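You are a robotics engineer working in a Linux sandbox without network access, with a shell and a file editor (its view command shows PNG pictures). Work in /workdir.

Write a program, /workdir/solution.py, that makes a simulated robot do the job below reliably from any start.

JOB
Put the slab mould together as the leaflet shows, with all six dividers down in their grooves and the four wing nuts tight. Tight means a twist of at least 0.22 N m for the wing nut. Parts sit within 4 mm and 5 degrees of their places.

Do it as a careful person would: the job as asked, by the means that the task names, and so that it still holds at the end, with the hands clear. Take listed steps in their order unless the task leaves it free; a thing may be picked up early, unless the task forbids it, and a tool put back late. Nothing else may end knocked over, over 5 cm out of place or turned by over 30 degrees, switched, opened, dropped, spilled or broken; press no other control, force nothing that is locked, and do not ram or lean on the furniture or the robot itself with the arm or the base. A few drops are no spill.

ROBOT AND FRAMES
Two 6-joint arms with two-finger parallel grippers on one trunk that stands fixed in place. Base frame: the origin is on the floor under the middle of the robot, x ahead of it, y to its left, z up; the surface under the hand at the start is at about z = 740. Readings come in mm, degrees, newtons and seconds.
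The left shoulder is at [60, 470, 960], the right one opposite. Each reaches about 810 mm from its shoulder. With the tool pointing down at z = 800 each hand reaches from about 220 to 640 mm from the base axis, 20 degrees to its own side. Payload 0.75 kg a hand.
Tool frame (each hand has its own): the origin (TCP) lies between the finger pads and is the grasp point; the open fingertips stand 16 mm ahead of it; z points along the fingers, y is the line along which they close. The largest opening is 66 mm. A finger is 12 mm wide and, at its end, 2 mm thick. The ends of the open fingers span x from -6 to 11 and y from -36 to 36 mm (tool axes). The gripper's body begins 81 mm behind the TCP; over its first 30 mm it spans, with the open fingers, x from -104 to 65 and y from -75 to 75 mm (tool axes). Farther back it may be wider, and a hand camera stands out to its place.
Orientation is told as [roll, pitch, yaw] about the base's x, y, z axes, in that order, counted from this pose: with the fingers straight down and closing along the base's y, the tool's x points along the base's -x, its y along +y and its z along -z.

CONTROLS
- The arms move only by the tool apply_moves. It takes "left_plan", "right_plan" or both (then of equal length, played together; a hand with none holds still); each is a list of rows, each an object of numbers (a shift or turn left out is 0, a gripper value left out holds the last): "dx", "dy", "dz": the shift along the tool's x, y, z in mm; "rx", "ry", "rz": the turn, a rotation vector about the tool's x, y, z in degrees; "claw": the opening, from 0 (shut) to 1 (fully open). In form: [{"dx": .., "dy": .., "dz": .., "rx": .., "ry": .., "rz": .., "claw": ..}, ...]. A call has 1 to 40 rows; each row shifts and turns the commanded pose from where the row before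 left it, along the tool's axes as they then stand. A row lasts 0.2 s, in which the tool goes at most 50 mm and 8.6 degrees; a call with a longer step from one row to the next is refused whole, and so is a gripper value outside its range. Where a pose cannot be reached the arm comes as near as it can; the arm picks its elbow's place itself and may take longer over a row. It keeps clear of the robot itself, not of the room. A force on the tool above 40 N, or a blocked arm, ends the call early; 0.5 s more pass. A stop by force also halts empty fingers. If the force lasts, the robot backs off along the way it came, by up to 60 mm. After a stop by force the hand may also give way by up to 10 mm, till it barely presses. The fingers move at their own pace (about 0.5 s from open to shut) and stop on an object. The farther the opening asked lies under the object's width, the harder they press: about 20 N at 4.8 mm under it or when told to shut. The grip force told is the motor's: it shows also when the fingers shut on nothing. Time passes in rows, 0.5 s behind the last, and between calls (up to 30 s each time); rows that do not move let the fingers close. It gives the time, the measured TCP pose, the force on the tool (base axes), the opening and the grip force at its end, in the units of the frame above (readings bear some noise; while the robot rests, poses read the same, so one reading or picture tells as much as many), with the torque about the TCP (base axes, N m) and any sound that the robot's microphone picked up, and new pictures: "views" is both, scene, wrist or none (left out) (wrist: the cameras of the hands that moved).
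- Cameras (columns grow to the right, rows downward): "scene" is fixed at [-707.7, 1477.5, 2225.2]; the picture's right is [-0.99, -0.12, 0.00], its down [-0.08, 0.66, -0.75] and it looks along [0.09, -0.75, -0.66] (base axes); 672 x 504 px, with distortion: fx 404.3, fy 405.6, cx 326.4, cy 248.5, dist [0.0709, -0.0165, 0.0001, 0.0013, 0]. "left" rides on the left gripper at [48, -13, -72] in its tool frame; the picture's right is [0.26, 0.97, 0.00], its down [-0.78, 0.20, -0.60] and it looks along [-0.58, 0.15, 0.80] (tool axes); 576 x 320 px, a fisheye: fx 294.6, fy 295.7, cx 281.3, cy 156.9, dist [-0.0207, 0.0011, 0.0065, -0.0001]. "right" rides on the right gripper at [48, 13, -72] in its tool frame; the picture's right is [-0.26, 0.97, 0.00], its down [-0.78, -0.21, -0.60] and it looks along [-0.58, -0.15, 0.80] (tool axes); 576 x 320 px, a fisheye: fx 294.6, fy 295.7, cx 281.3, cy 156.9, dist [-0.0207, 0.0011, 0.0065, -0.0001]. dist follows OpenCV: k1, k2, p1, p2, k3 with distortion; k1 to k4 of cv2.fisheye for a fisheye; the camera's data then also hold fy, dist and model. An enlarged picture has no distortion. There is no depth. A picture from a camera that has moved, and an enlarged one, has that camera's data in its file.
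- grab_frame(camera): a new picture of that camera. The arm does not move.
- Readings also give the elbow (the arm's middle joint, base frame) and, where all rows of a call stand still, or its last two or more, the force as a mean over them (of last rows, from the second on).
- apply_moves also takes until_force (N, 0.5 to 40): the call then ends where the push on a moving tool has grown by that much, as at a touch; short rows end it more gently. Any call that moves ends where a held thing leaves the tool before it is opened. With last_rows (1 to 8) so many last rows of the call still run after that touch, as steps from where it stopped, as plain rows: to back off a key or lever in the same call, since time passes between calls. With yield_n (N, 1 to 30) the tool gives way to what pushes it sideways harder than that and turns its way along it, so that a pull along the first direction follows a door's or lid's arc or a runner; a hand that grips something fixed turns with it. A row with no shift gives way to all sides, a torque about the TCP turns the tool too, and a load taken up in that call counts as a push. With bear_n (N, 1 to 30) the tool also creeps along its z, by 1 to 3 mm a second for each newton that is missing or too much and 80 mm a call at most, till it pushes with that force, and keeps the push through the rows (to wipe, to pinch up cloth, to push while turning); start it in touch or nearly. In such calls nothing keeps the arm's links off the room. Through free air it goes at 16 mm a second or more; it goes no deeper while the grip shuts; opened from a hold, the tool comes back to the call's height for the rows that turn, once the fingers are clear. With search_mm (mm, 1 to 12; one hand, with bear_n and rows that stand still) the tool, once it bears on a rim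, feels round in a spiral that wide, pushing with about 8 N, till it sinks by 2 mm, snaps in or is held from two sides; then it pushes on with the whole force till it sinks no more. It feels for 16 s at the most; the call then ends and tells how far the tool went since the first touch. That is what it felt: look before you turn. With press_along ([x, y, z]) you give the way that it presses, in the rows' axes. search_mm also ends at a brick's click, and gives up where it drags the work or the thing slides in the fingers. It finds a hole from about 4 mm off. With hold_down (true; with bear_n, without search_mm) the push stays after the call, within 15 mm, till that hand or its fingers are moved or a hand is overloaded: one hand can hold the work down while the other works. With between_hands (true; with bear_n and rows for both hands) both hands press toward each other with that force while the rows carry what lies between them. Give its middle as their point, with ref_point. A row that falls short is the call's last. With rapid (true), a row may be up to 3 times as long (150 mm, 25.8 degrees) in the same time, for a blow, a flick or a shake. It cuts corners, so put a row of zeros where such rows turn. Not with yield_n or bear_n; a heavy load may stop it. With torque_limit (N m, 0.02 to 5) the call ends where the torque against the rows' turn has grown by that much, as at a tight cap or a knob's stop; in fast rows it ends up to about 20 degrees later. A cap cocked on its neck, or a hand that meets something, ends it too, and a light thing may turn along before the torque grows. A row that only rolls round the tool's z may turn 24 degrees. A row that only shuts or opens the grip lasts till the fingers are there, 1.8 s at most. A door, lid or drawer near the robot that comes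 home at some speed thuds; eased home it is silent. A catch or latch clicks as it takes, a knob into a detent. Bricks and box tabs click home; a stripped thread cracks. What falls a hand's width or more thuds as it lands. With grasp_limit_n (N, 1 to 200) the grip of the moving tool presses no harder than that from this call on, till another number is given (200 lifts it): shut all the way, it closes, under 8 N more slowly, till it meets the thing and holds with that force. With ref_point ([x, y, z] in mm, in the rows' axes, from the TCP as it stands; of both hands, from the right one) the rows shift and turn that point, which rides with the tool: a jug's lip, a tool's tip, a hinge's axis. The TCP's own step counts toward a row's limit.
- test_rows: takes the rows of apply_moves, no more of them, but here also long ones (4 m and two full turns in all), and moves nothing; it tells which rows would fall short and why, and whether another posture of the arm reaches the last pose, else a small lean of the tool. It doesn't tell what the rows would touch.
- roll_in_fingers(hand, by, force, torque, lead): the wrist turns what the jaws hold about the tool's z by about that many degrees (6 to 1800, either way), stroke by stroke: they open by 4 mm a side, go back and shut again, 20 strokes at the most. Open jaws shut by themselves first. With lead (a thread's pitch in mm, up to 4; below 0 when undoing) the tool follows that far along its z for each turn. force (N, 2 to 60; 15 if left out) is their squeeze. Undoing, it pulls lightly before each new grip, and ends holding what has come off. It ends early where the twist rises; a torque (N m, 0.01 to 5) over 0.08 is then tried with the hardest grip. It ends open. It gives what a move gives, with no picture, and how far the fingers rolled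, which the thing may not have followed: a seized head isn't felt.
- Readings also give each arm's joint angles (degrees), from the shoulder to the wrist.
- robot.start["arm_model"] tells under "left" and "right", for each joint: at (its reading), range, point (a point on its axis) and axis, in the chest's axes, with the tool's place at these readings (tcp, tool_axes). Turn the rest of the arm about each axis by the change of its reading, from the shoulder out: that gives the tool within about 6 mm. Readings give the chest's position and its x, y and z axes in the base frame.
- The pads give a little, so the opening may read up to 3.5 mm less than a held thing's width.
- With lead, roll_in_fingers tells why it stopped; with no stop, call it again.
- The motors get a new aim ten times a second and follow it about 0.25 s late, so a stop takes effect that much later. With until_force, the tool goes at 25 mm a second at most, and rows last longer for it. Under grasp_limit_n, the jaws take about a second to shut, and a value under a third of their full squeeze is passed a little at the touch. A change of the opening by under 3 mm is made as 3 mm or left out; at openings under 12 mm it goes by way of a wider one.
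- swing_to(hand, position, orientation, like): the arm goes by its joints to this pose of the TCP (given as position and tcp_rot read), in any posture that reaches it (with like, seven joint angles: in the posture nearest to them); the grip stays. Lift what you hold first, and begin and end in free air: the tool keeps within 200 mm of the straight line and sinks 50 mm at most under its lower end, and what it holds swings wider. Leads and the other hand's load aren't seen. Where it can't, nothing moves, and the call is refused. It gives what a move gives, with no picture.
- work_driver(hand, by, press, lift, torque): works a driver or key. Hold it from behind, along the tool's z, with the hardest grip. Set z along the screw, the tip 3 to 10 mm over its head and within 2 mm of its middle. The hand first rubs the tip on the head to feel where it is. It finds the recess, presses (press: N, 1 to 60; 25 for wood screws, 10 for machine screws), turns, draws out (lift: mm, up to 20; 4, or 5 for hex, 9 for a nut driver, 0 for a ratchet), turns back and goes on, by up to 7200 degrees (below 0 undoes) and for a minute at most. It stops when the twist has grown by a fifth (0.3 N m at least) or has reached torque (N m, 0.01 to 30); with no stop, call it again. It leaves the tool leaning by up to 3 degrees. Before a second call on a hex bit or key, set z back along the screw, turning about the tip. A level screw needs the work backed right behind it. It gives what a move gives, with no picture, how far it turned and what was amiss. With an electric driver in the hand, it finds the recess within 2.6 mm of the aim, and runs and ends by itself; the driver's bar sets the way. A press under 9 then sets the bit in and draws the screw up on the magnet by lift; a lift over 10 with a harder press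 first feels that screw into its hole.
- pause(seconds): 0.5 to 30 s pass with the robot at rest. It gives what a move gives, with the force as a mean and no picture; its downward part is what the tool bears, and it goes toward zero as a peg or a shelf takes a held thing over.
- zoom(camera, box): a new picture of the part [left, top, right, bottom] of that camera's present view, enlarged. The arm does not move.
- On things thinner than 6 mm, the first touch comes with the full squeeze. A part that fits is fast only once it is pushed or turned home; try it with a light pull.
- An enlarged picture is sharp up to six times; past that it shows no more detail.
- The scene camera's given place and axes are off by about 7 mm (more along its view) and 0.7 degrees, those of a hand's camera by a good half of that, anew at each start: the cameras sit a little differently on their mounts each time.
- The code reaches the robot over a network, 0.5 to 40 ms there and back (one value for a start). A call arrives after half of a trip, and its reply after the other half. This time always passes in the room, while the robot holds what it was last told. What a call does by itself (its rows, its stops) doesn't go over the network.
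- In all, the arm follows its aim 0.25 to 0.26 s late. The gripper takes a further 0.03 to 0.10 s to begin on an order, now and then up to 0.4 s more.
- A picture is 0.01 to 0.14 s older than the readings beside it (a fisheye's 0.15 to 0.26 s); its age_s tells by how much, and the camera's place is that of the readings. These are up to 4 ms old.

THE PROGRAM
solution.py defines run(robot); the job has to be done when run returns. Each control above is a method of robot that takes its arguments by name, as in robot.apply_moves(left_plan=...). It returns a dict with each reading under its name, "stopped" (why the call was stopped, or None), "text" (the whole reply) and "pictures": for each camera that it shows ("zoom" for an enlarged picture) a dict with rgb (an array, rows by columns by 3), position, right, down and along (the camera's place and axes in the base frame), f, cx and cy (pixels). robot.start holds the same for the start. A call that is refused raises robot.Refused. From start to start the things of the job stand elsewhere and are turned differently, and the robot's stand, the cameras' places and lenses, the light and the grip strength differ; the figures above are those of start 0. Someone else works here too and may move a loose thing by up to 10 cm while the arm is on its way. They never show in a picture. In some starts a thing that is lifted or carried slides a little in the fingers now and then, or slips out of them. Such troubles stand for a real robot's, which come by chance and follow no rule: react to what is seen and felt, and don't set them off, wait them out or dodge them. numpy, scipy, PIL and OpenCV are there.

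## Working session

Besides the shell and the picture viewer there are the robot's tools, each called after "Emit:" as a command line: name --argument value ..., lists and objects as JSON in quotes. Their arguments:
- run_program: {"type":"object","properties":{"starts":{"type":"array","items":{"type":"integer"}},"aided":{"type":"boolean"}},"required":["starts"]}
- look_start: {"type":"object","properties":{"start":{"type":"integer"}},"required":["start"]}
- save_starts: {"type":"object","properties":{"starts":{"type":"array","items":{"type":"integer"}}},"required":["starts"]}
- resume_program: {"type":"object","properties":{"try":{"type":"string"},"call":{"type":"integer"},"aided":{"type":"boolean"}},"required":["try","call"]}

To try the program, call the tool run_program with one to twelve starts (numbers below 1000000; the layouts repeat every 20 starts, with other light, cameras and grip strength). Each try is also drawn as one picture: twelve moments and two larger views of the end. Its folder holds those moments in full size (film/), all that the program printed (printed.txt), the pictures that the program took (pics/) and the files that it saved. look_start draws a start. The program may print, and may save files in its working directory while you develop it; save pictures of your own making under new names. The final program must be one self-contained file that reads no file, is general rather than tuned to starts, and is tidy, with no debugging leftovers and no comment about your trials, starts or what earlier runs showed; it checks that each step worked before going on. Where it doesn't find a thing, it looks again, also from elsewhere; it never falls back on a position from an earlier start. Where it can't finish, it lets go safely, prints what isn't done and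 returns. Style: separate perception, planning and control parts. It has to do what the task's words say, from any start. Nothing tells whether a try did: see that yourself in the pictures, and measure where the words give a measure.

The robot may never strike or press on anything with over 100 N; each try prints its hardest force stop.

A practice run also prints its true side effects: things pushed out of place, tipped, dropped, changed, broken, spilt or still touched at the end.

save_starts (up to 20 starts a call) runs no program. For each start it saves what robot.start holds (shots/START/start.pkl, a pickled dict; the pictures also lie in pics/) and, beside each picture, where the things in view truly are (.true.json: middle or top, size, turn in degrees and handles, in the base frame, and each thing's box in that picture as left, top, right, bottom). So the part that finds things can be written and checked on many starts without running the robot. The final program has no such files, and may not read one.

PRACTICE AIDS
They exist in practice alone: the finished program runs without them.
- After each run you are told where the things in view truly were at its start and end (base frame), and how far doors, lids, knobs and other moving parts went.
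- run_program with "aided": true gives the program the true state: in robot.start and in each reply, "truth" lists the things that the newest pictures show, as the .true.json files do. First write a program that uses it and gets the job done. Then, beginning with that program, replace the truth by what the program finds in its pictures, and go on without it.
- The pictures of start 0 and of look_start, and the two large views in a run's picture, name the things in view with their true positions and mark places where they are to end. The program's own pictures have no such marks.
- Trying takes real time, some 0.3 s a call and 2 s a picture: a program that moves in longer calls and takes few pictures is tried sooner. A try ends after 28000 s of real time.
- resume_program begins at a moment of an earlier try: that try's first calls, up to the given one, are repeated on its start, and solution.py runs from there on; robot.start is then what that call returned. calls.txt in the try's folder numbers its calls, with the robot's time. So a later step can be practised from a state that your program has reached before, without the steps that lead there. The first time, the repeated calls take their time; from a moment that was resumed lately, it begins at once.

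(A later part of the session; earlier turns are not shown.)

```bash
cd /workdir; cat src/m_drive.py src/n_hands.py src/p_haul.py src/q_plates.py
```

```text
# ----------------------------------------------------------------------------
# Control: moving the hands in the believed world
# ----------------------------------------------------------------------------

PLAY = np.array([0.26, 0.55, 0.36, 0.06, 0.04, 0.24])
ROW_KEYS = ("dx", "dy", "dz", "rx", "ry", "rz")


class Trouble(Exception):
    """A step that did not work."""


class Moved(Trouble):
    """A thing that is not where it was believed to be."""

    def __init__(self, name):
        super().__init__(f"the {name} is not where it was")
        self.name = name


class Driver:
    """Keeps each arm's aim ahead of its goal by the droop and friction that the readings show."""

    def __init__(self, robot, belief):
        self.robot, self.belief, self.reply = robot, belief, robot.start
        self.goal = {hand: belief.joints[hand].copy() for hand in HANDS}
        self.lead = {hand: np.zeros(6) for hand in HANDS}
        self.drag = {hand: np.zeros(6) for hand in HANDS}
        self.aim = {hand: read_pose(robot.start, hand) for hand in HANDS}
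        self.adrift = set(HANDS)

    def note(self, reply):
        self.reply = reply
        self.belief.follow(reply)
        return reply

    def anchor(self, hand):
        """Give the arm the aim that is kept here as an absolute one, so that the two agree."""
        aim = self.aim[hand]
        turn = Rotation.from_matrix((aim @ TOOL_DOWN)[:3, :3]).as_euler("xyz", degrees=True)
        self.adrift.discard(hand)
        try:
            self.note(self.robot.swing_to(hand=hand, position=aim[:3, 3].tolist(), orientation=turn.tolist(),
                                          like=list(self.reply[hand + "_joint angles"])))
        except self.robot.Refused:
            return
        self.rebase(hand)

    def rebase(self, hand):
        """Take the place where the arm has come to rest as its goal."""
        self.lead[hand] = self.lead[hand] + self.goal[hand] - self.belief.joints[hand]
        self.goal[hand] = self.belief.joints[hand].copy()

    def intended(self, hand):
        """Where the hand would be if nothing held it back."""
        return self.belief.arms[hand].forward(self.belief.true_joints(hand, self.goal[hand]))

    def line(self, hand, *poses):
        """Readings along straight lines from the intended pose through these poses."""
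        path, start = [self.goal[hand]], self.intended(hand)
        for end in poses:
            step = to_vector(inv(start) @ end)
            count = int(max(norm(step[:3]) / 12, norm(step[3:]) / 4)) + 1
            for k in range(1, count + 1):
                q = self.belief.readings_for(hand, blend(start, end, k / count))
                if q is None:
                    raise Trouble(f"the {hand} hand can't reach far enough")
                q[5] = path[-1][5] + wrap(q[5] - path[-1][5])
                path.append(q)
            start = end

    def timing(self, paths, speed, turn):
        """The readings wanted in each row, easing in and out."""
        spans = {}
        for hand, path in paths.items():
            poses = [self.belief.arms[hand].forward(q) for q in path]
            steps = np.array([to_vector(inv(A) @ B) for A, B in zip(poses, poses[1:])])
            spans[hand] = np.r_[0, np.cumsum(np.maximum(norm(steps[:, :3]) / speed, norm(steps[:, 3:]) / turn) + 1e-9)]
        longest = max(span[-1] for span in spans.values())
        count = int(np.ceil(longest + min(longest, 1.4)))
        pace = np.minimum(np.minimum(np.arange(1, count + 1) * 0.6, np.arange(count, 0, -1) * 0.45), 1)
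        share = np.cumsum(pace) / pace.sum()
        return {hand: np.array([np.interp(share * spans[hand][-1], spans[hand], joint) for joint in path.T]).T
                for hand, path in paths.items()}

    def move(self, paths, speed=36.0, turn=7.0, **how):
        return self.play(self.timing(paths, speed, turn), **how)

    def play(self, goals, claws=None, rest=2, touching=False, push=None, **options):
        """Send one row for each goal. push: hand -> force that it is to exert through these rows."""
        claws = claws or {}
        count = max([len(rows) for rows in goals.values()] + [0]) + rest
        plans, rapid = {}, False
        for hand in {*goals, *claws}:
            arm, rows = self.belief.arms[hand], []
            for q in goals.get(hand, []):
                drag = np.clip(self.drag[hand] + (q - self.goal[hand]) / 0.04, -1, 1)
                self.lead[hand] = self.lead[hand] + PLAY * (drag - self.drag[hand])
                self.goal[hand], self.drag[hand] = q, drag
                T = arm.forward(q + self.lead[hand] + arm.yielding(q, (push or {}).get(hand)))
                step = to_vector(inv(self.aim[hand]) @ T)
                rapid |= norm(step[:3]) > 49.5 or norm(step[3:]) > 8.5
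                rows.append(dict(zip(ROW_KEYS, map(float, step))))
                self.aim[hand] = T
            rows += [{"dx": 0.0} for _ in range(count - len(rows))]
            if hand in claws:
                rows[0]["claw"] = float(np.clip(claws[hand] / MAX_GAP, 0, 1))
            plans[hand + "_plan"] = rows
        if rapid:
            options["rapid"] = True
        for first in range(0, count, 40):
            reply = self.note(self.robot.apply_moves(**{key: rows[first:first + 40] for key, rows in plans.items()},
                                                     **options))
            if reply["stopped"] or "out of reach" in reply["text"]:
                for hand in {*goals, *claws}:
                    self.lose_aim(hand)
                return False
        if not touching:
            for hand in goals:
                self.rebase(hand)
        return True

    def roll(self, hand, rows, **options):
        """Send rows that only work the grip or roll the tool about its axis. True if they ran to their end."""
        reply = self.note(self.robot.apply_moves(**{hand + "_plan": rows}, **options))
        if reply["stopped"]:
            self.lose_aim(hand)
        else:
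            angle = sum(row.get("rz", 0) for row in rows)
            self.aim[hand] = self.aim[hand] @ rot_z(angle)
            self.goal[hand] = self.goal[hand] + self.belief.arms[hand].mirror * angle * np.eye(6)[5]
            self.rebase(hand)
        return not reply["stopped"]

    def lose_aim(self, hand):
        """After a stop the arm goes on from about where it stands."""
        self.aim[hand], self.goal[hand] = read_pose(self.reply, hand), self.belief.joints[hand].copy()
        self.adrift.add(hand)

    def go(self, hand, *poses, claw=None, **how):
        return self.move({hand: self.line(hand, *poses)}, claws=None if claw is None else {hand: claw}, **how)

    def shiver(self, hand, poses):
        """Go through these poses, one in each row, in touch with something."""
        rows = [self.belief.readings_for(hand, T) for T in poses]
        if any(q is None for q in rows):
            raise Trouble(f"the {hand} hand can't reach far enough")
        self.play({hand: unwound([self.goal[hand], *rows])[1:]}, touching=True)

    def lag(self, hand):
        """How far the hand is held back from its intended place."""
        return (self.belief.pose(hand) - self.intended(hand))[:3, 3]

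    def grip(self, hand, opening, rest=4):
        self.play({}, {hand: opening}, rest)
        return self.belief.gap[hand]
# ----------------------------------------------------------------------------
# Control: looking, travelling and settling
# ----------------------------------------------------------------------------

class Hands(Driver):
    """The driver with eyes."""

    def __init__(self, robot, belief):
        super().__init__(robot, belief)
        self.lens = {hand: View(robot.start["pictures"][hand], hand) for hand in HANDS}
        for hand, view in self.lens.items():
            Fit(belief, [view], [hand + " finger+", hand + " finger-"]).commit()
            self.anchor(hand)

    def view(self, hand):
        return View(self.robot.grab_frame(camera=hand)["pictures"][hand], hand)

    def close_up(self, hand, point, radius):
        """An enlarged view of what lies within a radius of a point."""
        lens = self.lens[hand]
        local = apply(inv(self.belief.pose(lens.camera)), point)
        half = np.clip(radius * lens.focal[0] / norm(local), 48, lens.size[1] / 2 - 1)
        centre = np.clip(lens.project(local), half, lens.size - 1 - half)
        box = [float(x) for x in (*(centre - half), *(centre + half))]
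        return View(self.robot.zoom(camera=hand, box=box)["pictures"]["zoom"], hand)

    def see(self, *views):
        """Update the belief from views, unless they show that the base or a holder has been moved."""
        boards, fit = [name for name in SLOTS if name in self.belief.visible()], Fit(self.belief, views)
        if any(amiss(fit, board) for board in boards):
            for board in boards:
                self.belief.loosen(board, (6, 6, 0, 0, 0, 2))
            fit = Fit(self.belief, views)
        for board in boards:
            if amiss(fit, board):
                raise Moved(board)
        fit.commit()
        return fit

    def look(self, hand):
        return self.see(self.view(hand))

    def load_of(self, hand):
        """The name of the part that a hand holds, or None."""
        return next((name for name in self.belief.children(hand) if self.belief.bodies[name].kind in LOOSE), None)

    def load_points(self, hand, pitch):
        """Points on what a hand holds, in the tool's frame."""
        body = self.belief.bodies.get(self.load_of(hand))
        return np.zeros((0, 3)) if body is None else apply(body.local, body_points(body.mesh, pitch))

    def crosses(self, hand, path):
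        """Whether a path comes too near the other arm."""
        other, load = OTHER[hand], self.load_points(hand, 50)
        there = arm_balls(self.belief, other, self.goal[other], self.load_points(other, 50))
        gaps = [balls_apart(arm_balls(self.belief, hand, q, load), there) for q in path]
        return min(gaps) < min(10, gaps[0] - 10)

    def travel(self, targets, claws=None, wary=True):
        """Take hands over everything on the table to new poses."""
        floor = Room(self.belief).tops.max() + 16
        paths = {}
        for hand, T in targets.items():
            if ease(self.belief, hand, T) < -5:
                raise Trouble(f"a place is out of the {hand} hand's reach")
            points = np.r_[hand_points(self.belief.gap[hand]), self.load_points(hand, 16)]
            paths[hand] = route(self.belief, hand, self.goal[hand], T, points, floor)
            if wary and len(targets) == 1 and self.crosses(hand, paths[hand]):
                self.park(OTHER[hand])
        gentle = any(self.load_of(hand) for hand in targets)
        if not self.move(paths, speed=28.0 if gentle else 36.0, claws=claws):
            raise Trouble("an arm was stopped on its way")
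        for hand in self.adrift & set(targets):
            if self.belief.pose(hand)[2, 3] > floor + 60:
                self.anchor(hand)

    def park(self, *hands):
        targets = {hand: tool_pose((290, self.belief.arms[hand].shoulder[1], 980), 0) for hand in hands}
        targets = {hand: T for hand, T in targets.items() if norm((T - self.belief.pose(hand))[:3, 3]) > 30}
        if targets:
            self.travel(targets, {hand: MAX_GAP for hand in targets if not self.load_of(hand)}, wary=False)

    def nearer(self, point):
        return min(HANDS, key=lambda hand: norm(self.belief.arms[hand].shoulder - point))

    def view_of(self, hand, point, distance, **how):
        """Go to look at a point from a distance."""
        self.travel({hand: viewpoint(self.belief, hand, np.array(point, float), distance, **how)},
                    None if self.load_of(hand) else {hand: MAX_GAP})
        return self.view(hand)

    def attend(self, hand, point):
        """Bring the idle hand to where it watches the other one's work at a point."""
        heading = -68 * np.sign(self.belief.arms[hand].shoulder[1])
        T = viewpoint(self.belief, hand, point, 430, heading, (16, 22, 10, 28, 34))
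        if norm((T - self.belief.pose(hand))[:3, 3]) > 55 or self.belief.gap[hand] < MAX_GAP - 5:
            self.travel({hand: T}, {hand: MAX_GAP})
            self.look(hand)

    def miss(self, hand, T):
        """The shift and turn, in world axes, that would take the hand to a pose."""
        now = self.belief.pose(hand)
        return np.r_[(T - now)[:3, 3], now[:3, :3] @ to_vector(inv(now) @ T)[3:]]

    def settle(self, hand, T, within=1.0, tries=4, upright=1.5):
        """Nudge the hand till it reads as being at a pose. upright: the slack in height."""
        for _ in range(tries):
            miss = self.miss(hand, T)
            if norm(miss[:2]) < within and abs(miss[2]) < upright and norm(miss[3:]) < 0.6 * within:
                return
            self.go(hand, T, rest=1)

    def approach(self, hand, T, within=1.2):
        """Come down to a pose among other things, lining up first."""
        above = shift(z=26) @ T
        self.go(hand, above, rest=1)
        self.settle(hand, above, 2.0, upright=5)
        if not self.go(hand, T, speed=14, touching=True, rest=1) or self.lag(hand)[2] > 7:
            self.withdraw(hand, 45)
            raise Trouble(f"the {hand} hand met something on its way down")
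        self.rebase(hand)
        self.settle(hand, T, within)

    def withdraw(self, hand, rise, speed=15.0):
        """Go straight up from where the hand is, as far as its reach allows."""
        self.go(hand, pulled_in(self.belief.arms[hand], shift(z=rise) @ self.belief.pose(hand)), speed=speed)
# ----------------------------------------------------------------------------
# Control: hauling the base
# ----------------------------------------------------------------------------

STUD_WIDTH, HAUL_FORCE = 6.0, 3.5


def haul(hands, path, grips):
    """Take two studs and draw the base along the places (x, y, yaw) of a path."""
    belief = hands.belief

    def poses():
        T = belief.pose("base")
        return {hand: stud_grip((*T[:2, 3], yaw_of(T)), *grips[hand]) for hand in HANDS}

    hands.park(*HANDS)
    hands.travel({hand: shift(z=60) @ T for hand, T in poses().items()}, dict.fromkeys(HANDS, 44))
    for hand in HANDS:
        hands.look(hand)
    for hand, T in poses().items():
        hands.approach(hand, T, 1.5)
    hands.play({}, dict.fromkeys(HANDS, 0), 4)
    held = all(abs(belief.gap[hand] - STUD_WIDTH) < 2.5 for hand in HANDS)
    if held:
        before = {hand: inv(belief.pose(hand)) @ belief.pose("base") @ shift(*grips[hand][0], STUD_GRIP_Z)
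                  for hand in HANDS}
        for part in np.array_split(path[1:], len(path) // 9 + 1):
            targets = {hand: [stud_grip(place, *grips[hand]) for place in part] for hand in HANDS}
            push = {hand: HAUL_FORCE * unit((targets[hand][-1] - hands.intended(hand))[:3, 3]) for hand in HANDS}
            if not hands.move({hand: hands.line(hand, *targets[hand]) for hand in HANDS}, speed=7, touching=True,
                              push=push, rest=0):
                break
        a, b = (np.array([*grips[hand][0], 0]) for hand in HANDS)
        p, q = ((belief.pose(hand) @ before[hand])[:3, 3] for hand in HANDS)
        T = planar(*(p + q)[:2] / 2, TABLE_Z, bearing(p, q) - bearing(a, b)) @ shift(*-(a + b) / 2)
        belief.put("base", "base", None, T, (4, 4, 0, 0, 0, 1.5))
        hands.move({hand: hands.line(hand, belief.pose(hand)) for hand in HANDS}, touching=True, rest=0)
    hands.play({}, dict.fromkeys(HANDS, 44), 3)
    hands.move({hand: hands.line(hand, pulled_in(belief.arms[hand], shift(z=80) @ belief.pose(hand))) for hand in HANDS})
    belief.loosen("base", (1.5, 1.5, 0, 0, 0, 0.5))
    for hand in HANDS:
        hands.look(hand)
    if not held:
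        raise Trouble("a hand missed its stud")
# ----------------------------------------------------------------------------
# Control: taking, passing and seating walls and dividers
# ----------------------------------------------------------------------------

def let_slip(belief, name, amount):
    """Allow for a held plate having slid and pivoted between the pads."""
    belief.loosen(name, np.multiply(amount, (1, 0, 1, 0, 1, 0)) + (0, 0.03, 0, 0.08, 0, 0.05),
                  apply(inv(belief.bodies[name].local), PAD))


def clasp(hands, hand, name):
    """Shut the fingers on a plate. They set its plane; its place within that plane is as believed."""
    belief, kind = hands.belief, hands.belief.bodies[name].kind
    if abs(hands.grip(hand, 0) + 0.8 - THICKNESS[kind]) > 2.0:
        hands.grip(hand, OPENING[kind])
        hands.withdraw(hand, 50)
        raise Trouble(f"the {hand} hand did not get hold of the {name}")
    local = inv(belief.pose(hand)) @ belief.pose(name)
    pad = apply(inv(local), PAD) * (1, 0, 1)
    x, y = unit(local[:3, 0] * (1, 0, 1)), np.array([0, np.sign(local[1, 1]), 0])
    local = shift(*PAD)
    local[:3, :3] = np.c_[x, y, np.cross(x, y)]
    belief.put(name, kind, hand, local @ shift(*-pad), np.zeros(6))
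    belief.loosen(name, (1.0, 0.25, 1.0, 0.4, 0.8, 0.3), pad)


def take_plate(hands, hand, name, grip):
    belief, kind = hands.belief, hands.belief.bodies[name].kind
    hands.travel({hand: shift(z=45) @ belief.pose(name) @ grip}, {hand: OPENING[kind]})
    count, share = showing(hands.look(hand), [name])
    if count > 25 and share < 0.25:
        raise Moved(belief.bodies[name].parent or name)
    hands.approach(hand, belief.pose(name) @ grip)
    hands.look(hand)
    hands.settle(hand, belief.pose(name) @ grip, 1.5)
    clasp(hands, hand, name)
    hands.withdraw(hand, 32, speed=10)
    hands.look(hand)


def pass_plate(hands, name, carry):
    """Hand a plate over in the air to the hand that is to seat it."""
    belief, kind = hands.belief, hands.belief.bodies[name].kind
    taker, giver = carry.hand, OTHER[carry.hand]
    outward = shift(y=150 * np.sign(belief.arms[taker].shoulder[1]))
    hands.travel({giver: carry.meeting @ inv(belief.bodies[name].local)})
    let_slip(belief, name, 2.0)
    hands.travel({taker: shift(z=70) @ outward @ belief.pose(name) @ carry.grip}, {taker: OPENING[kind] + 8}, wary=False)
    hands.look(taker)
    hands.go(taker, shift(z=55) @ belief.pose(name) @ carry.grip, speed=20)
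    hands.see(hands.view(taker), hands.view(giver))
    hands.approach(taker, belief.pose(name) @ carry.grip)
    hands.look(taker)
    hands.settle(taker, belief.pose(name) @ carry.grip, 1.2)
    clasp(hands, taker, name)
    hands.grip(giver, OPENING[kind] + 8, 3)
    away = belief.pose(giver) @ shift(z=-45)
    hands.go(giver, away, inv(outward) @ shift(z=30) @ away, speed=20)
    let_slip(belief, name, 1.0)


class Seating:
    """Lowers a held plate into its seat, while the other hand's camera watches."""

    def __init__(self, hands, hand, name, seat):
        self.hands, self.belief, self.hand, self.name, self.seat = hands, hands.belief, hand, name, seat
        self.kind = self.belief.bodies[name].kind
        self.entry = entry_height(self.kind)
        self.corners = np.array([(x * (LENGTH[self.kind] / 2 - 3), 0, 0) for x in (-1, 1)])

    def at(self, rise, sides=(0, 0), along=0.0):
        """The hand's pose with the plate this high above its seat and its two ends this far to the side."""
        yaw = (sides[1] - sides[0]) / LENGTH[self.kind] / RAD
        return self.seat() @ planar(along, np.mean(sides), rise, yaw) @ inv(self.belief.bodies[self.name].local)

    def ends(self):
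        """Where the plate's two lower corners are, counted from their seats."""
        return apply(inv(self.seat()) @ self.belief.pose(self.name), self.corners) - self.corners

    def views(self):
        middle = apply(self.belief.pose(self.name), (0, 0, 15))
        return self.hands.view(self.hand), self.hands.close_up(OTHER[self.hand], middle, LENGTH[self.kind] / 2 + 25)

    def check(self, slip, touched=True):
        let_slip(self.belief, self.name, slip)
        if touched:
            nudge_mould(self.belief)
        self.hands.see(*self.views())
        return self.ends()

    def peck(self, attempt):
        """Come down onto the grooves or studs with a shiver, which grows with the attempts."""
        width = (0.0, 0.8, 1.4)[min(attempt, 2)] if self.kind == "side" else min(1.2 + 0.3 * attempt, 2.0)
        bias = np.array([(0, 0), (0, 0), (1, -1), (-1, 1), (1, 1), (-1, -1), (2, -2), (-2, 2)][attempt % 8]) * 1.2
        poses = []
        for k in range(20):
            sides = bias + width * (np.sin(k * np.pi / 2) + 0.6 * np.sin(k * np.pi / 3) * np.array([-1, 1])) * (k < 18)
            poses.append(self.at(self.entry + 3 - 0.55 * (k + 1), sides))
        self.hands.shiver(self.hand, poses)

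    def sweep(self, ends):
        """With one end in, swing the other to and fro over its groove or stud."""
        free, rise = np.eye(2)[ends[:, 2].argmax()], ends[:, 2].mean()
        swings = [1, 2, 3, 4, 3, 2, 1, 0, -1, -2, -3, -4, -5, -4, -3, -2, -1, 0, 1, 2, 3, 4, 5, 3, 1, 0]
        pitch = self.seat() @ shift(z=rise) @ rot_y(np.arctan(-np.diff(ends[:, 2])[0] / LENGTH[self.kind]) / RAD)
        level = inv(self.at(rise)) @ pitch @ inv(self.belief.bodies[self.name].local)
        self.hands.shiver(self.hand, [self.at(rise - 3 - 0.15 * k, swing * free) @ level for k, swing in enumerate(swings)])

    def enter(self, attempt):
        """Try once to get both ends in."""
        hands, hand = self.hands, self.hand
        hands.go(hand, self.at(self.entry + 6), speed=10)
        self.check(0.7, touched=False)
        hands.settle(hand, self.at(self.entry + 5), 1.0, 3, 2.0)
        self.peck(attempt)
        ends = self.check(2.0)
        for _ in range(2):
            if ends[:, 2].min() < self.entry - 4 < ends[:, 2].max() + 1 and np.abs(ends[ends[:, 2].argmin(), 1]) < 2.5:
                self.sweep(ends)
                ends = self.check(2.0)
        return ends[:, 2].max() < self.entry - 3 and np.abs(ends[:, 1]).max() < 3

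    def lower(self):
        """Push the plate home in strokes, levelling it anew wherever it sticks."""
        hands, hand, height, stuck = self.hands, self.hand, self.ends()[:, 2].mean(), 0
        while stuck < 3:
            height = max(height - 14, -3) if height > 17 else -3
            free = hands.go(hand, self.at(height), speed=5, touching=True, rest=2) and hands.lag(hand)[2] < 6
            if height < 0 or not free:
                ends = self.check(1.5)
                if ends[:, 2].max() < 4.5:
                    return True
                height, stuck = ends[:, 2].mean(), stuck + 1
                hands.go(hand, self.at(height + 3), speed=5, touching=True, rest=0)
        return False

    def insert(self):
        self.hands.attend(OTHER[self.hand], apply(self.seat(), (0, 0, self.entry)))
        self.hands.travel({self.hand: self.at(self.entry + 16)})
        self.check(2.5, touched=False)
        for attempt in range(8):
            if self.enter(attempt) and self.lower():
                return
            self.hands.withdraw(self.hand, self.entry + 8 - self.ends()[:, 2].min(), speed=8)
        raise Trouble(f"the {self.name} does not go in")

    def release(self):
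        """Let go, rise, and see that the plate stands in its seat."""
        hands, belief, hand, name = self.hands, self.belief, self.hand, self.name
        hands.go(hand, belief.pose(hand), touching=True, rest=0)
        hands.grip(hand, THICKNESS[self.kind] + 10, 3)
        local = inv(belief.pose("base")) @ self.seat()
        belief.put(name, self.kind, "base", local, (0.8, 0.5, 1.5, 0.6, 0.8, 0.2))
        hands.go(hand, pulled_in(belief.arms[hand], shift(z=60) @ belief.pose(hand)), speed=15)
        hands.grip(hand, MAX_GAP, 2)
        nudge_mould(belief)
        count, share = showing(hands.see(*self.views()), [name])
        ends = self.ends()
        if share < 0.3 or ends[:, 2].max() > 3.2:
            raise Trouble(f"the {name} is not down in its seat")
        rest = planar(*ends[:, :2].mean(0).clip(-1.5, 1.5), 0, np.diff(ends[:, 1])[0].clip(-1.5, 1.5) / LENGTH[self.kind] / RAD)
        belief.put(name, self.kind, "base", local @ rest, (0.5, 0.3, 0.2, 0.5, 0.1, 0.15))


def nudge_mould(belief):
    """Allow for the base and the parts on it having been jogged."""
    belief.loosen("base", (0.4, 0.4, 0, 0, 0, 0.12))
    for name in belief.children("base"):
        if belief.bodies[name].kind != "nut":
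            belief.loosen(name, (0.2, 0.15, 0, 0.15, 0, 0.05))
```

```bash
cd /workdir; cat src/r_nuts.py src/z_job.py; cat dev/build.py dev/harness.py
```

```text
# ----------------------------------------------------------------------------
# Control: taking, righting and screwing down nuts
# ----------------------------------------------------------------------------

STUD_RISE = STUD_TOP - MOULD_TOP
TWIST_SEATED, TWIST_TIGHT = 0.16, 0.48
ROLL_STEP = 22.5


def spot_nut(hands, hand, name, spot):
    """Search for a nut around a point, and enter it in the belief. True if there is one."""
    belief = hands.belief
    if name in belief.bodies:
        belief.forget(name)
    fit = find_nut(belief, hands.close_up(hand, spot, 45), spot, name)
    if fit is not None:
        fit.commit()
        belief.adopt(fit.belief)
    return fit is not None


def sight_nut(hands, hand, name, spread):
    """Measure a nut that may have moved a little. True if it shows."""
    belief = hands.belief
    belief.loosen(name, spread, NUT_MIDDLE)
    fit = Fit(belief, [hands.close_up(hand, middle_of(belief, name), 38)])
    if showing(fit, [name])[1] > 0.5:
        fit.commit()
        return True
    return False


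def take_nut(hands, hand, name, grip, by_hub):
    belief = hands.belief
    opening, width = (HUB_OPENING, 2 * HUB_RADIUS) if by_hub else (WING_OPENING, WING_SPAN)
    upright = tilt_of(belief.pose(name)) < 5
    spread = np.array((0.8, 0.8, 0.1, 0, 0, 2) if upright else (0.8, 0.8, 0.8, 2, 2, 4))
    hands.travel({hand: shift(z=45) @ belief.pose(name) @ grip}, {hand: opening})
    hands.look(hand)
    if not sight_nut(hands, hand, name, spread):
        spot_nut(hands, hand, name, middle_of(belief, name))
        raise Trouble(f"the {name} is not as it was")
    hands.approach(hand, belief.pose(name) @ grip, 1.0)
    if not sight_nut(hands, hand, name, spread / 2):
        hands.withdraw(hand, 45)
        belief.forget(name)
        raise Trouble(f"the {name} was pushed aside")
    hands.settle(hand, belief.pose(name) @ grip, 1.0, upright=0.9)
    if not -3.5 < hands.grip(hand, 0) - width < 1.0:
        hands.grip(hand, opening)
        hands.withdraw(hand, 45)
        belief.forget(name)
        raise Trouble(f"the {hand} hand did not get hold of the {name}")
    local = inv(belief.pose(hand)) @ belief.pose(name)
    local = shift(y=-apply(local, NUT_MIDDLE / 2 if by_hub else WING_GRIP)[1]) @ local
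    belief.put(name, "nut", hand, local @ rot_z(180 * (local[0, 0] > 0)), np.zeros(6))
    hands.withdraw(hand, 30, speed=10)
    check_held_nut(hands, hand, name, (0.7, 0.3, 0.4, 1.5, 1.5, 3) if by_hub else (0.7, 1.5, 1.5, 4, 4, 5))


def check_held_nut(hands, hand, name, spread):
    if not (sight_nut(hands, hand, name, spread) or sight_nut(hands, hand, name, (2, 2, 2, 10, 10, 10))):
        raise Trouble(f"the {name} has slipped in the {hand} hand")


def set_nut_down(hands, hand, name, place):
    """Put a held nut down in the pose that place() gives, and see how it has come to rest."""
    belief = hands.belief

    def target(rise):
        return shift(z=rise) @ place() @ inv(belief.bodies[name].local)

    hands.travel({hand: target(30)})
    hands.look(hand)
    check_held_nut(hands, hand, name, (0.5, 0.5, 0.4, 2, 2, 2))
    hands.go(hand, target(4), speed=12)
    hands.settle(hand, target(3), 1.0)
    hands.go(hand, target(-1.2), speed=4, touching=True)
    spot = middle_of(belief, name)
    hands.grip(hand, belief.gap[hand] + 16)
    belief.forget(name)
    hands.withdraw(hand, 45, speed=10)
    if not spot_nut(hands, hand, name, spot):
        raise Trouble(f"the {name} did not stay where it was put")


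class Screwing:
    """Sets a nut on a stud and runs it down. Turns are headings counted from straight ahead of the shoulder."""

    FIRST_TURN, LAST_TURN = 155.0, -85.0

    def __init__(self, hands, hand, name, stud):
        self.hands, self.belief, self.hand, self.name, self.stud = hands, hands.belief, hand, name, stud
        self.ahead = bearing(self.belief.arms[hand].shoulder, self.foot())

    def foot(self):
        """Where the stud comes out of the wall."""
        return apply(self.belief.pose("base"), (*self.stud, MOULD_TOP))

    def turn(self):
        return wrap(yaw_of(self.belief.pose(self.hand) @ TOOL_DOWN) - self.ahead)

    def height(self):
        return self.belief.pose(self.name)[2, 3] - self.foot()[2]

    def at(self, height, turn, aside=(0, 0)):
        """The hand's pose with the nut that it holds this high over the wall."""
        return planar(*self.foot() + (*aside, height), self.ahead + turn) @ inv(self.belief.bodies[self.name].local)

    def check(self, slip):
        nudge_mould(self.belief)
        self.hands.look(self.hand)
        check_held_nut(self.hands, self.hand, self.name, np.multiply(slip, (1, 0.2, 0.7, 1, 3, 3)))

    def peck(self, attempt):
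        """Come down onto the stud with a shiver, which grows with the attempts."""
        width = 0.7 + 0.4 * attempt
        poses = [self.at(STUD_RISE + 2 - 0.45 * k, self.FIRST_TURN,
                         width * (k < 17) * np.array([np.sin(k * np.pi / 2), np.sin(k * np.pi / 2.7)])) for k in range(22)]
        self.hands.shiver(self.hand, poses)

    def start(self):
        """Put the held nut on the stud and give it its first turn under a light push."""
        hands, hand = self.hands, self.hand
        hands.travel({hand: self.at(STUD_RISE + 20, self.FIRST_TURN)})
        self.check(0.6)
        for attempt in range(5):
            hands.go(hand, self.at(STUD_RISE + 5, self.FIRST_TURN), speed=8)
            self.check(0.2)
            hands.settle(hand, self.at(STUD_RISE + 3, self.FIRST_TURN), 0.7, upright=1.2)
            self.peck(attempt)
            self.check(0.8)
            if self.height() < STUD_RISE - 3 and norm(self.belief.pose(self.name)[:2, 3] - self.foot()[:2]) < 2.5:
                break
            hands.withdraw(hand, 8, speed=6)
        else:
            raise Trouble(f"the {self.name} does not go onto its stud")
        height = self.height()
        turns = np.linspace(self.FIRST_TURN, self.LAST_TURN, 4)[1:]
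        hands.go(hand, *(self.at(height - 2.5, turn) for turn in turns), touching=True)
        self.rest_on_stud(height - 0.5, yaw_of(self.belief.pose(self.name)), 1.0)
        hands.go(hand, self.belief.pose(hand), touching=True, rest=0)

    def rest_on_stud(self, height, yaw, doubt):
        local = planar(*self.stud, MOULD_TOP + height, yaw - yaw_of(self.belief.pose("base")))
        self.belief.put(self.name, "nut", "base", local, (0.15, 0.15, doubt, 0.3, 0.3, 7))

    def line_up(self):
        """Open, see where the nut is, and bring the tool's axis onto the stud with the fingers beside the wings."""
        hands, belief, hand = self.hands, self.belief, self.hand
        hands.grip(hand, WING_OPENING, 3)
        hands.rebase(hand)
        belief.loosen("base", (2.0, 2.0, 0, 0, 0, 0.6))
        fit = hands.see(hands.view(hand), hands.close_up(hand, middle_of(belief, self.name), 38))
        if showing(fit, [self.name])[1] < 0.4:
            raise Trouble(f"the {self.name} does not show on its stud")
        turn = self.turn() + wrap(yaw_of(belief.pose(self.name)) - self.ahead - self.turn(), 180)
        hands.settle(hand, tool_pose(self.foot() + (HUB_GRIP_Z + 2) * UP, self.ahead + turn), 1.0)

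    def twist(self):
        return self.hands.reply[self.hand + "_wrist_torque"][2]

    def stroke(self):
        """Take a new grip half a turn back, and turn forward. True if the nut then resists."""
        rows = []
        if self.turn() < -20:
            rows = [{"claw": WING_OPENING / MAX_GAP}] + [{"rz": -ROLL_STEP}] * 8 + [{"rz": 0.0}]
        self.hands.roll(self.hand, rows + [{"claw": 0.0}])
        angle = max(min(self.turn() - self.LAST_TURN, 181.0), 20.0)
        free = self.hands.roll(self.hand, [{"rz": float(angle / 10)}] * 10, torque_limit=TWIST_SEATED)
        self.rest_on_stud(max(self.height() - angle / 360, 0), self.ahead + self.turn(), 0.6)
        return not free or self.twist() > 2 * TWIST_SEATED

    def tighten(self):
        """Turn on in small steps. True once the twist is surely enough."""
        before = 0.0
        for _ in range(12):
            self.hands.roll(self.hand, [{"rz": 4.0}] + [{"rz": 0.0}] * 3)
            if min(before, self.twist()) > TWIST_TIGHT:
                return True
            before = self.twist()
        return False

    def run_down(self):
        for count in range(30):
            if count % 4 == 0:
                self.line_up()
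            if self.stroke() and self.tighten():
                break
        else:
            raise Trouble(f"the {self.name} does not get tight")
        self.rest_on_stud(self.height(), self.ahead + self.turn(), 1.5)
        self.hands.grip(self.hand, WING_OPENING, 3)
        self.hands.withdraw(self.hand, 40)
        self.belief.loosen("base", (2.0, 2.0, 0, 0, 0, 0.6))
        self.hands.see(self.hands.view(self.hand), self.hands.close_up(self.hand, middle_of(self.belief, self.name), 38))
        if self.height() > 1.5:
            raise Trouble(f"the {self.name} is tight above the wall")
# ----------------------------------------------------------------------------
# The job
# ----------------------------------------------------------------------------

SEARCH_SPOTS = [(470, 430), (460, -200), (480, 130), (450, -30), (470, 290), (450, -400), (470, 600), (600, 130)]
ATTEMPTS = 5
NUTS = [f"nut #{k}" for k in range(len(STUDS))]


class Job:
    def __init__(self, robot):
        self.belief = Belief(robot.start)
        self.hands = Hands(robot, self.belief)
        self.filled, self.fastened, self.done = {}, {}, []

    def search(self, kind):
        """Find the base or a holder: where it was last, else all over the table."""
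        belief, hands = self.belief, self.hands
        spots = SEARCH_SPOTS
        if kind in belief.bodies:
            spots = [belief.pose(kind)[:2, 3]] + sorted(spots, key=lambda spot: norm(belief.pose(kind)[:2, 3] - spot))
            belief.forget(kind)
        others = [belief.pose(name)[:2, 3] for name in SLOTS if name in belief.visible()]
        for spot, distance in itertools.product(spots, (470,)):
            if any(norm(other - spot) < 120 for other in others):
                continue
            for _ in range(3):
                point = np.array([*spot, TABLE_Z])
                fit = find_board(belief, hands.view_of(hands.nearer(point), point, distance), kind)
                if fit is None:
                    break
                found = fit.belief.pose(kind)[:2, 3]
                if norm(found - spot) < 75:
                    fit.commit()
                    belief.adopt(fit.belief)
                    return
                spot = found
        raise Trouble(f"the {kind} can't be found")

    def survey(self):
        """Find the things and the table's edge, and learn the arms' errors by looking from many postures."""
        belief, hands, fronts = self.belief, self.hands, []
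        hands.park(*HANDS)
        for kind in ("wall holder", "divider holder", "base"):
            if kind not in belief.visible():
                self.search(kind)
        for hand in HANDS:
            shoulder, base = belief.arms[hand].shoulder, belief.pose("base")[:3, 3]
            holder = min((belief.pose(name)[:3, 3] for name in SLOTS if name != "base"), key=lambda p: norm(p - shoulder))
            ahead = bearing(shoulder, holder)
            for point, distance, how in ((holder, 380, {}), (base - (60, 0, 0), 420, {}),
                                         ((300, 0.43 * shoulder[1], TABLE_Z), 380, {}),
                                         (holder - (50, 0, 0), 290, {"heading": ahead - 75, "leans": (16, 8, 0, -8)}),
                                         (holder - (50, 0, 0), 290, {"heading": ahead + 75, "leans": (-12, -4, 4, 12)})):
                view = hands.view_of(hand, point, distance, **how)
                hands.see(view)
                if not how and point is not holder:
                    fronts.append(table_front(belief, view))
            hands.park(hand)
        belief.front = np.median(fronts)
        belief.back = apply(belief.pose("base"), MESHES["base"].tris.reshape(-1, 3))[:, 0].max() + 15

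    def place_base(self):
        """Bring the base to where the hands reach all four studs from straight above."""
        for stage in range(6):
            path = plan_haul(self.belief, 6 + 3 * stage)
            if path is None:
                return
            path, grips = plan_stage(self.belief, path)
            if path is None:
                raise Trouble("no two studs of the base are within reach")
            haul(self.hands, path, grips)

    def fill(self, seat):
        """Put a wall or a divider into its seat."""
        belief, hands, kind = self.belief, self.hands, SEATS[seat][0]
        names = [name for name in belief.visible()
                 if belief.bodies[name].kind == kind and name not in self.filled.values()]
        names = [name for name in names if belief.bodies[name].parent not in ("wall holder", "divider holder")] or names
        carry = plan_carry(belief, names, seat_pose(belief, seat, self.filled))
        if carry.name is None:
            raise Trouble(f"no way to bring a part to the seat '{seat}'")
        if carry.meeting is None:
            take_plate(hands, carry.hand, carry.name, carry.grip)
        else:
            take_plate(hands, OTHER[carry.hand], carry.name, carry.giver_grip)
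            pass_plate(hands, carry.name, carry)
        seating = Seating(hands, carry.hand, carry.name, lambda: seat_pose(belief, seat, self.filled) @ carry.turn)
        seating.insert()
        seating.release()
        self.filled[seat] = carry.name

    def loose_nuts(self):
        return [name for name in nuts_of(self.belief) if name not in self.fastened.values()]

    def search_nuts(self):
        """Look over the wall holder, then further and further around it, till a nut is found."""
        belief, hands = self.belief, self.hands
        holder = belief.pose("wall holder")
        around = [(x, y, TABLE_Z) for x in (300, 480) for y in range(-400, 701, 180)]
        points = [*apply(holder, [(-90, -40, 0), (70, 0, 0)]), *sorted(np.array(around), key=lambda p: norm(p - holder[:3, 3]))]
        for point, swerve in itertools.product(points, (0, 60)):
            hand = hands.nearer(point)
            view = hands.view_of(hand, point, 320, heading=bearing(belief.arms[hand].shoulder, point) + swerve)
            hands.see(view)
            for spot in nut_candidates(belief, view, point)[:6]:
                names = [name for name in NUTS if name not in belief.visible()]
                if names and not behind_known_nut(belief, view, spot):
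                    spot_nut(hands, hand, names[0], spot)
            if self.loose_nuts():
                return
        raise Trouble("no further nut can be found")

    def fetch_nut(self, hand):
        """Get a nut into a hand by its hub, righting it and passing it on as needed. Gives its name."""
        belief, hands = self.belief, self.hands
        for _ in range(6):
            if not self.loose_nuts():
                self.search_nuts()
            options = []
            for name, taker in itertools.product(self.loose_nuts(), HANDS):
                by_hub = tilt_of(belief.pose(name)) < 45
                cost, grip = (plan_hub_grip if by_hub else plan_wing_grip)(belief, name, taker)
                options.append((cost + 40 * (taker != hand) + 80 * (not by_hub), name, taker, grip, by_hub))
            cost, name, taker, grip, by_hub = min(options, key=lambda option: option[0])
            if cost == np.inf:
                raise Trouble("no nut can be reached")
            take_nut(hands, taker, name, grip, by_hub)
            if by_hub and taker == hand:
                return name
            if by_hub:
                stage = plan_staging(belief, name)
                if stage is None:
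                    raise Trouble("no place to pass a nut on")
                heading = bearing(belief.arms[taker].shoulder, stage[:3, 3])
                local = inv(belief.pose("base")) @ stage @ rot_z(180 * (abs(wrap(yaw_of(stage) - heading)) > 90))
                set_nut_down(hands, taker, name, lambda: belief.pose("base") @ local)
            else:
                place = plan_righting(belief, taker, name)
                if place is None:
                    raise Trouble(f"no place to stand the {name} up")
                set_nut_down(hands, taker, name, lambda: place)
        raise Trouble("no nut could be made ready")

    def fasten(self, stud):
        """Screw a nut down on a stud."""
        hand = screwing_hand(self.belief, stud)
        name = self.fetch_nut(hand)
        screwing = Screwing(self.hands, hand, name, stud)
        screwing.start()
        self.fastened[stud] = name
        screwing.run_down()

    def steps(self):
        return ([("the survey", self.survey, ()), ("the base", self.place_base, ())]
                + [(seat, self.fill, (seat,)) for seat in SEATS]
                + [(f"nut {k + 1}", self.fasten, (STUDS[index],)) for k, index in enumerate((0, 3, 1, 2))])

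    def work(self):
        for label, step, arguments in self.steps():
            if label not in self.done:
                step(*arguments)
                self.done.append(label)


def run(robot):
    Job(robot).work()
import sys,glob
src='\n\n'.join(open(f).read().strip('\n')+'\n' for f in sorted(glob.glob('/workdir/src/*.py')))
if sys.argv[1:]!=['final']:
    src+='\n\n'+open('/workdir/dev/dbg.py').read()+open('/workdir/dev/harness.py').read()
    for a in sys.argv[1:]: src+=(open(a).read() if a.endswith('.py') else a)+'\n'
compile(src,'solution.py','exec')
open('/workdir/solution.py','w').write(src); print(len(src.split('\n')),'lines')

# ---- DEV HARNESS ----
import pickle, time, traceback, os, builtins, sys, glob
np.set_printoptions(suppress=True,precision=2,linewidth=200)
TRACE=open('trace.txt','w')
def tr(*a): builtins.print(f'#{REC.n}',*a,file=TRACE,flush=True)
def print(*a): builtins.print(*a); tr('PRINT',*a)
class Rec:
    def __init__(s,robot):
        s._r=robot; s.start=robot.start; s.Refused=robot.Refused; s.log=[('start',{},s.pack(robot.start))]; s.n=0; s.pics=0; s.truth=[]
    def pack(s,rep):
        rep=dict(rep); rep['pictures']={k:{**p,'rgb':cv2.imencode('.jpg',np.ascontiguousarray(p['rgb']),[1,97])[1]} for k,p in rep.get('pictures',{}).items()}
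        return rep
    def __getattr__(s,name):
        def f(**kw):
            try: rep=getattr(s._r,name)(**kw)
            except s._r.Refused as e:
                tr('REFUSED',name,e); s.n+=1; s.log.append((name,kw,str(e))); raise
            s.n+=1; s.log.append((name,kw,s.pack(rep))); s.pics+=len(rep.get('pictures',{}))
            if rep.get('truth'): s.truth=rep['truth']
            ex=[x for x in rep['text'].split('\n') if not x.startswith(('left_','right_','time_s','chest','pictures','truth','stops so far')) and 'joints allow' not in x]
            if (ex or rep.get('stopped')) and name not in('zoom','grab_frame'): tr(f'!! {name}:',ex)
            return rep
        return f
    def save(s): pickle.dump(s.log,open('log.pkl','wb'))
def dump_belief(B):
    d=dict(vars(B)); d['bodies']={n:{k:v for k,v in vars(b).items() if k!='mesh'} for n,b in B.bodies.items()}; d['arms']={h:vars(a) for h,a in B.arms.items()}
    return copy.deepcopy(d)
def load_belief(d):
    B=Belief.__new__(Belief); vars(B).update(copy.deepcopy(d))
    def mk(c,v): o=c.__new__(c); vars(o).update(v); return o
    B.bodies={n:mk(Body,{**v,'mesh':MESHES.get(v['kind'])}) for n,v in B.bodies.items()}; B.arms={h:mk(Arm,v) for h,v in B.arms.items()}
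    return B
def checkpoint(job,tag=''):
    H=dict(vars(job.hands)); [H.pop(k) for k in('robot','belief')]; H['lens']={h:vars(v) for h,v in H['lens'].items()}; H['reply']={k:v for k,v in H['reply'].items() if k!='pictures'}
    pickle.dump((dump_belief(job.belief),H,{k:(list(v) if k=='done' else v) for k,v in vars(job).items() if k not in('belief','hands')},REC.n),open(f'ck{REC.n}.pkl','wb')); tr('CHECKPOINT',tag,job.done[-1:], 't',job.hands.reply['time_s'])
def restore(path,robot):
    b,H,J,n=pickle.load(open(path,'rb')); job=Job.__new__(Job); vars(job).update(J); job.belief=load_belief(b)
    job.hands=Hands.__new__(Hands); vars(job.hands).update(H,robot=robot,belief=job.belief)
    for h,v in H['lens'].items(): o=View.__new__(View); vars(o).update(v); job.hands.lens[h]=o
    if robot is not None: robot.n=n
    return job
class Done(list):
    def append(s,x): list.append(s,x); JOB.done=list(s); checkpoint(JOB); JOB.done=s
_commit=Fit.commit
def _dbg_commit(self):
    _commit(self)
    if 'REC' in globals():
        tr('   fit',' '.join(f'{n}:{c}/{sh:.2f}' for n,(c,sh) in sorted(self.seen.items()) if c>9 and 'finger' not in n),f'z2 {self.surprise:.0f}')
        if globals().get('DRAW',True):
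            for i,e in enumerate(self.edges):
                v=e.view; cv2.imwrite(f'o{REC.n:04d}_{i}.jpg',overlay(self.belief,v,1.5 if v.dist is not None else 1),[1,85])
Fit.commit=_dbg_commit
def traced(owner,name,after=None,before=None):
    g=globals(); f=g[name] if owner is None else getattr(owner,name)
    def w(*a,**k):
        if before: before(*a,**k)
        r=f(*a,**k)
        if after: after(r,*a,**k)
        return r
    if owner is None: g[name]=w
    else: setattr(owner,name,w)
def true_near(kind,p):
    c=[t for t in REC.truth if kind in t['name']]
    if not c: return ''
    t=min(c,key=lambda t:norm(np.array(t['centre'])-p)); return f"true-est {(np.array(t['centre'])-p).round(1)} yaw {t['yaw']} tilt {t['tilt']}"
def _chk(r,s,*a,**k):
    B=s.belief; G=inv(B.bodies[s.name].local)
    tr('check ends',r.ravel().round(1),'lag',s.hands.lag(s.hand).round(1),'pad',apply(G,PAD).round(1),'lean',round(np.degrees(np.arcsin(G[0,2])),1),'gap',B.gap[s.hand],true_near(s.kind,apply(B.pose(s.name),(0,0,25))),round(yaw_of(B.pose(s.name)),1))
traced(Seating,'check',_chk)
traced(Seating,'peck',before=lambda s,a:tr('peck',a,s.ends().ravel().round(1)))
traced(Seating,'sweep',before=lambda s,e:tr('sweep'))
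traced(Seating,'lower',lambda r,s:tr('lowered',r))
traced(Seating,'release',lambda r,s:tr('released',s.name,s.ends().ravel().round(1)))
traced(None,'plan_carry',lambda c,B,n,s:tr('== carry',c.name,c.hand,round(c.cost),None if c.name is None else apply(c.grip,PAD).round(),'pass' if c.meeting is not None else ''))
traced(None,'clasp',lambda r,H,h,n:tr('clasp',h,n,'gap',H.belief.gap[h]))
traced(None,'haul',lambda r,H,p,g:tr('hauled to',p[-1].round(),'at',H.belief.pose('base')[:2,3].round(),round(yaw_of(H.belief.pose('base')),1),g))
traced(Job,'search',lambda r,j,k:tr('found',k,j.belief.pose(k)[:2,3].round(),round(yaw_of(j.belief.pose(k)))))
traced(Job,'survey',lambda r,j:tr('front',j.belief.front,'back',j.belief.back,*[(k,j.belief.pose(k)[:2,3].round(1)) for k in SLOTS]))
def _nut(B,n):
    T=B.pose(n); return f"{n} {middle_of(B,n).round(1)} tilt {tilt_of(T):.0f} yaw {yaw_of(T):.0f} roll {np.arcsin(T[2,0])/RAD:.0f} {true_near('nut',middle_of(B,n))}"
traced(None,'spot_nut',lambda r,H,h,n,s:tr('spot',s.round(),_nut(H.belief,n) if r else None))
traced(None,'sight_nut',lambda r,H,h,n,s:tr('sight',r,_nut(H.belief,n),'in tool',apply(inv(H.belief.pose(h)),middle_of(H.belief,n)).round(1),'gap',H.belief.gap[h]))
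traced(None,'take_nut',before=lambda H,h,n,g,b:tr('== take',h,n,'hub' if b else 'wings','askew',round(angle_between(-g[:3,2],UP)),'lean',round(tilt_of(H.belief.pose(n)@g@TOOL_DOWN))))
traced(None,'plan_righting',lambda T,B,h,n:tr('righting',None if T is None else (T[:3,3].round(),round(tilt_of(T)),round(tilt_of(T@inv(B.bodies[n].local)@TOOL_DOWN)))))
traced(Screwing,'check',lambda r,s,x:tr('on stud',(s.belief.pose(s.name)[:3,3]-s.foot()).round(1),'lag',s.hands.lag(s.hand).round(1)))
traced(Screwing,'line_up',lambda r,s:tr('line_up h',s.height().round(1),'turn',round(s.turn()),'off',(s.belief.pose(s.hand)[:3,3]-s.foot()).round(1),_nut(s.belief,s.name)))
traced(Screwing,'stroke',lambda r,s:tr('stroke',r,s.twist(),round(s.turn()),'gap',s.belief.gap[s.hand],(s.belief.pose(s.hand)[:3,3]-s.foot()).round(1)) if r or VERBOSE else 0)
traced(Screwing,'tighten',lambda r,s:tr('tighten',r,s.twist(),round(s.turn()),'gap',s.belief.gap[s.hand],(s.belief.pose(s.hand)[:3,3]-s.foot()).round(1)))
traced(Screwing,'run_down',lambda r,s:tr('down',s.height().round(1),_nut(s.belief,s.name)))
VERBOSE=False
def run(robot):
    global REC,JOB
    REC=Rec(robot); t0=time.time()
    try:
        JOB=restore(glob.glob('/workdir/runs/'+RESUME)[0],REC) if globals().get('RESUME') else Job(REC)
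        JOB.done=Done(JOB.done)
        globals().get('experiment',Job.work)(JOB)
    except Exception: print(traceback.format_exc()[-900:])
    finally:
        REC.save(); builtins.print(os.getcwd()[-14:],'calls',REC.n,'pics',REC.pics,'real',round(time.time()-t0),'cpu',round(time.process_time()),'done',len(JOB.done))
```

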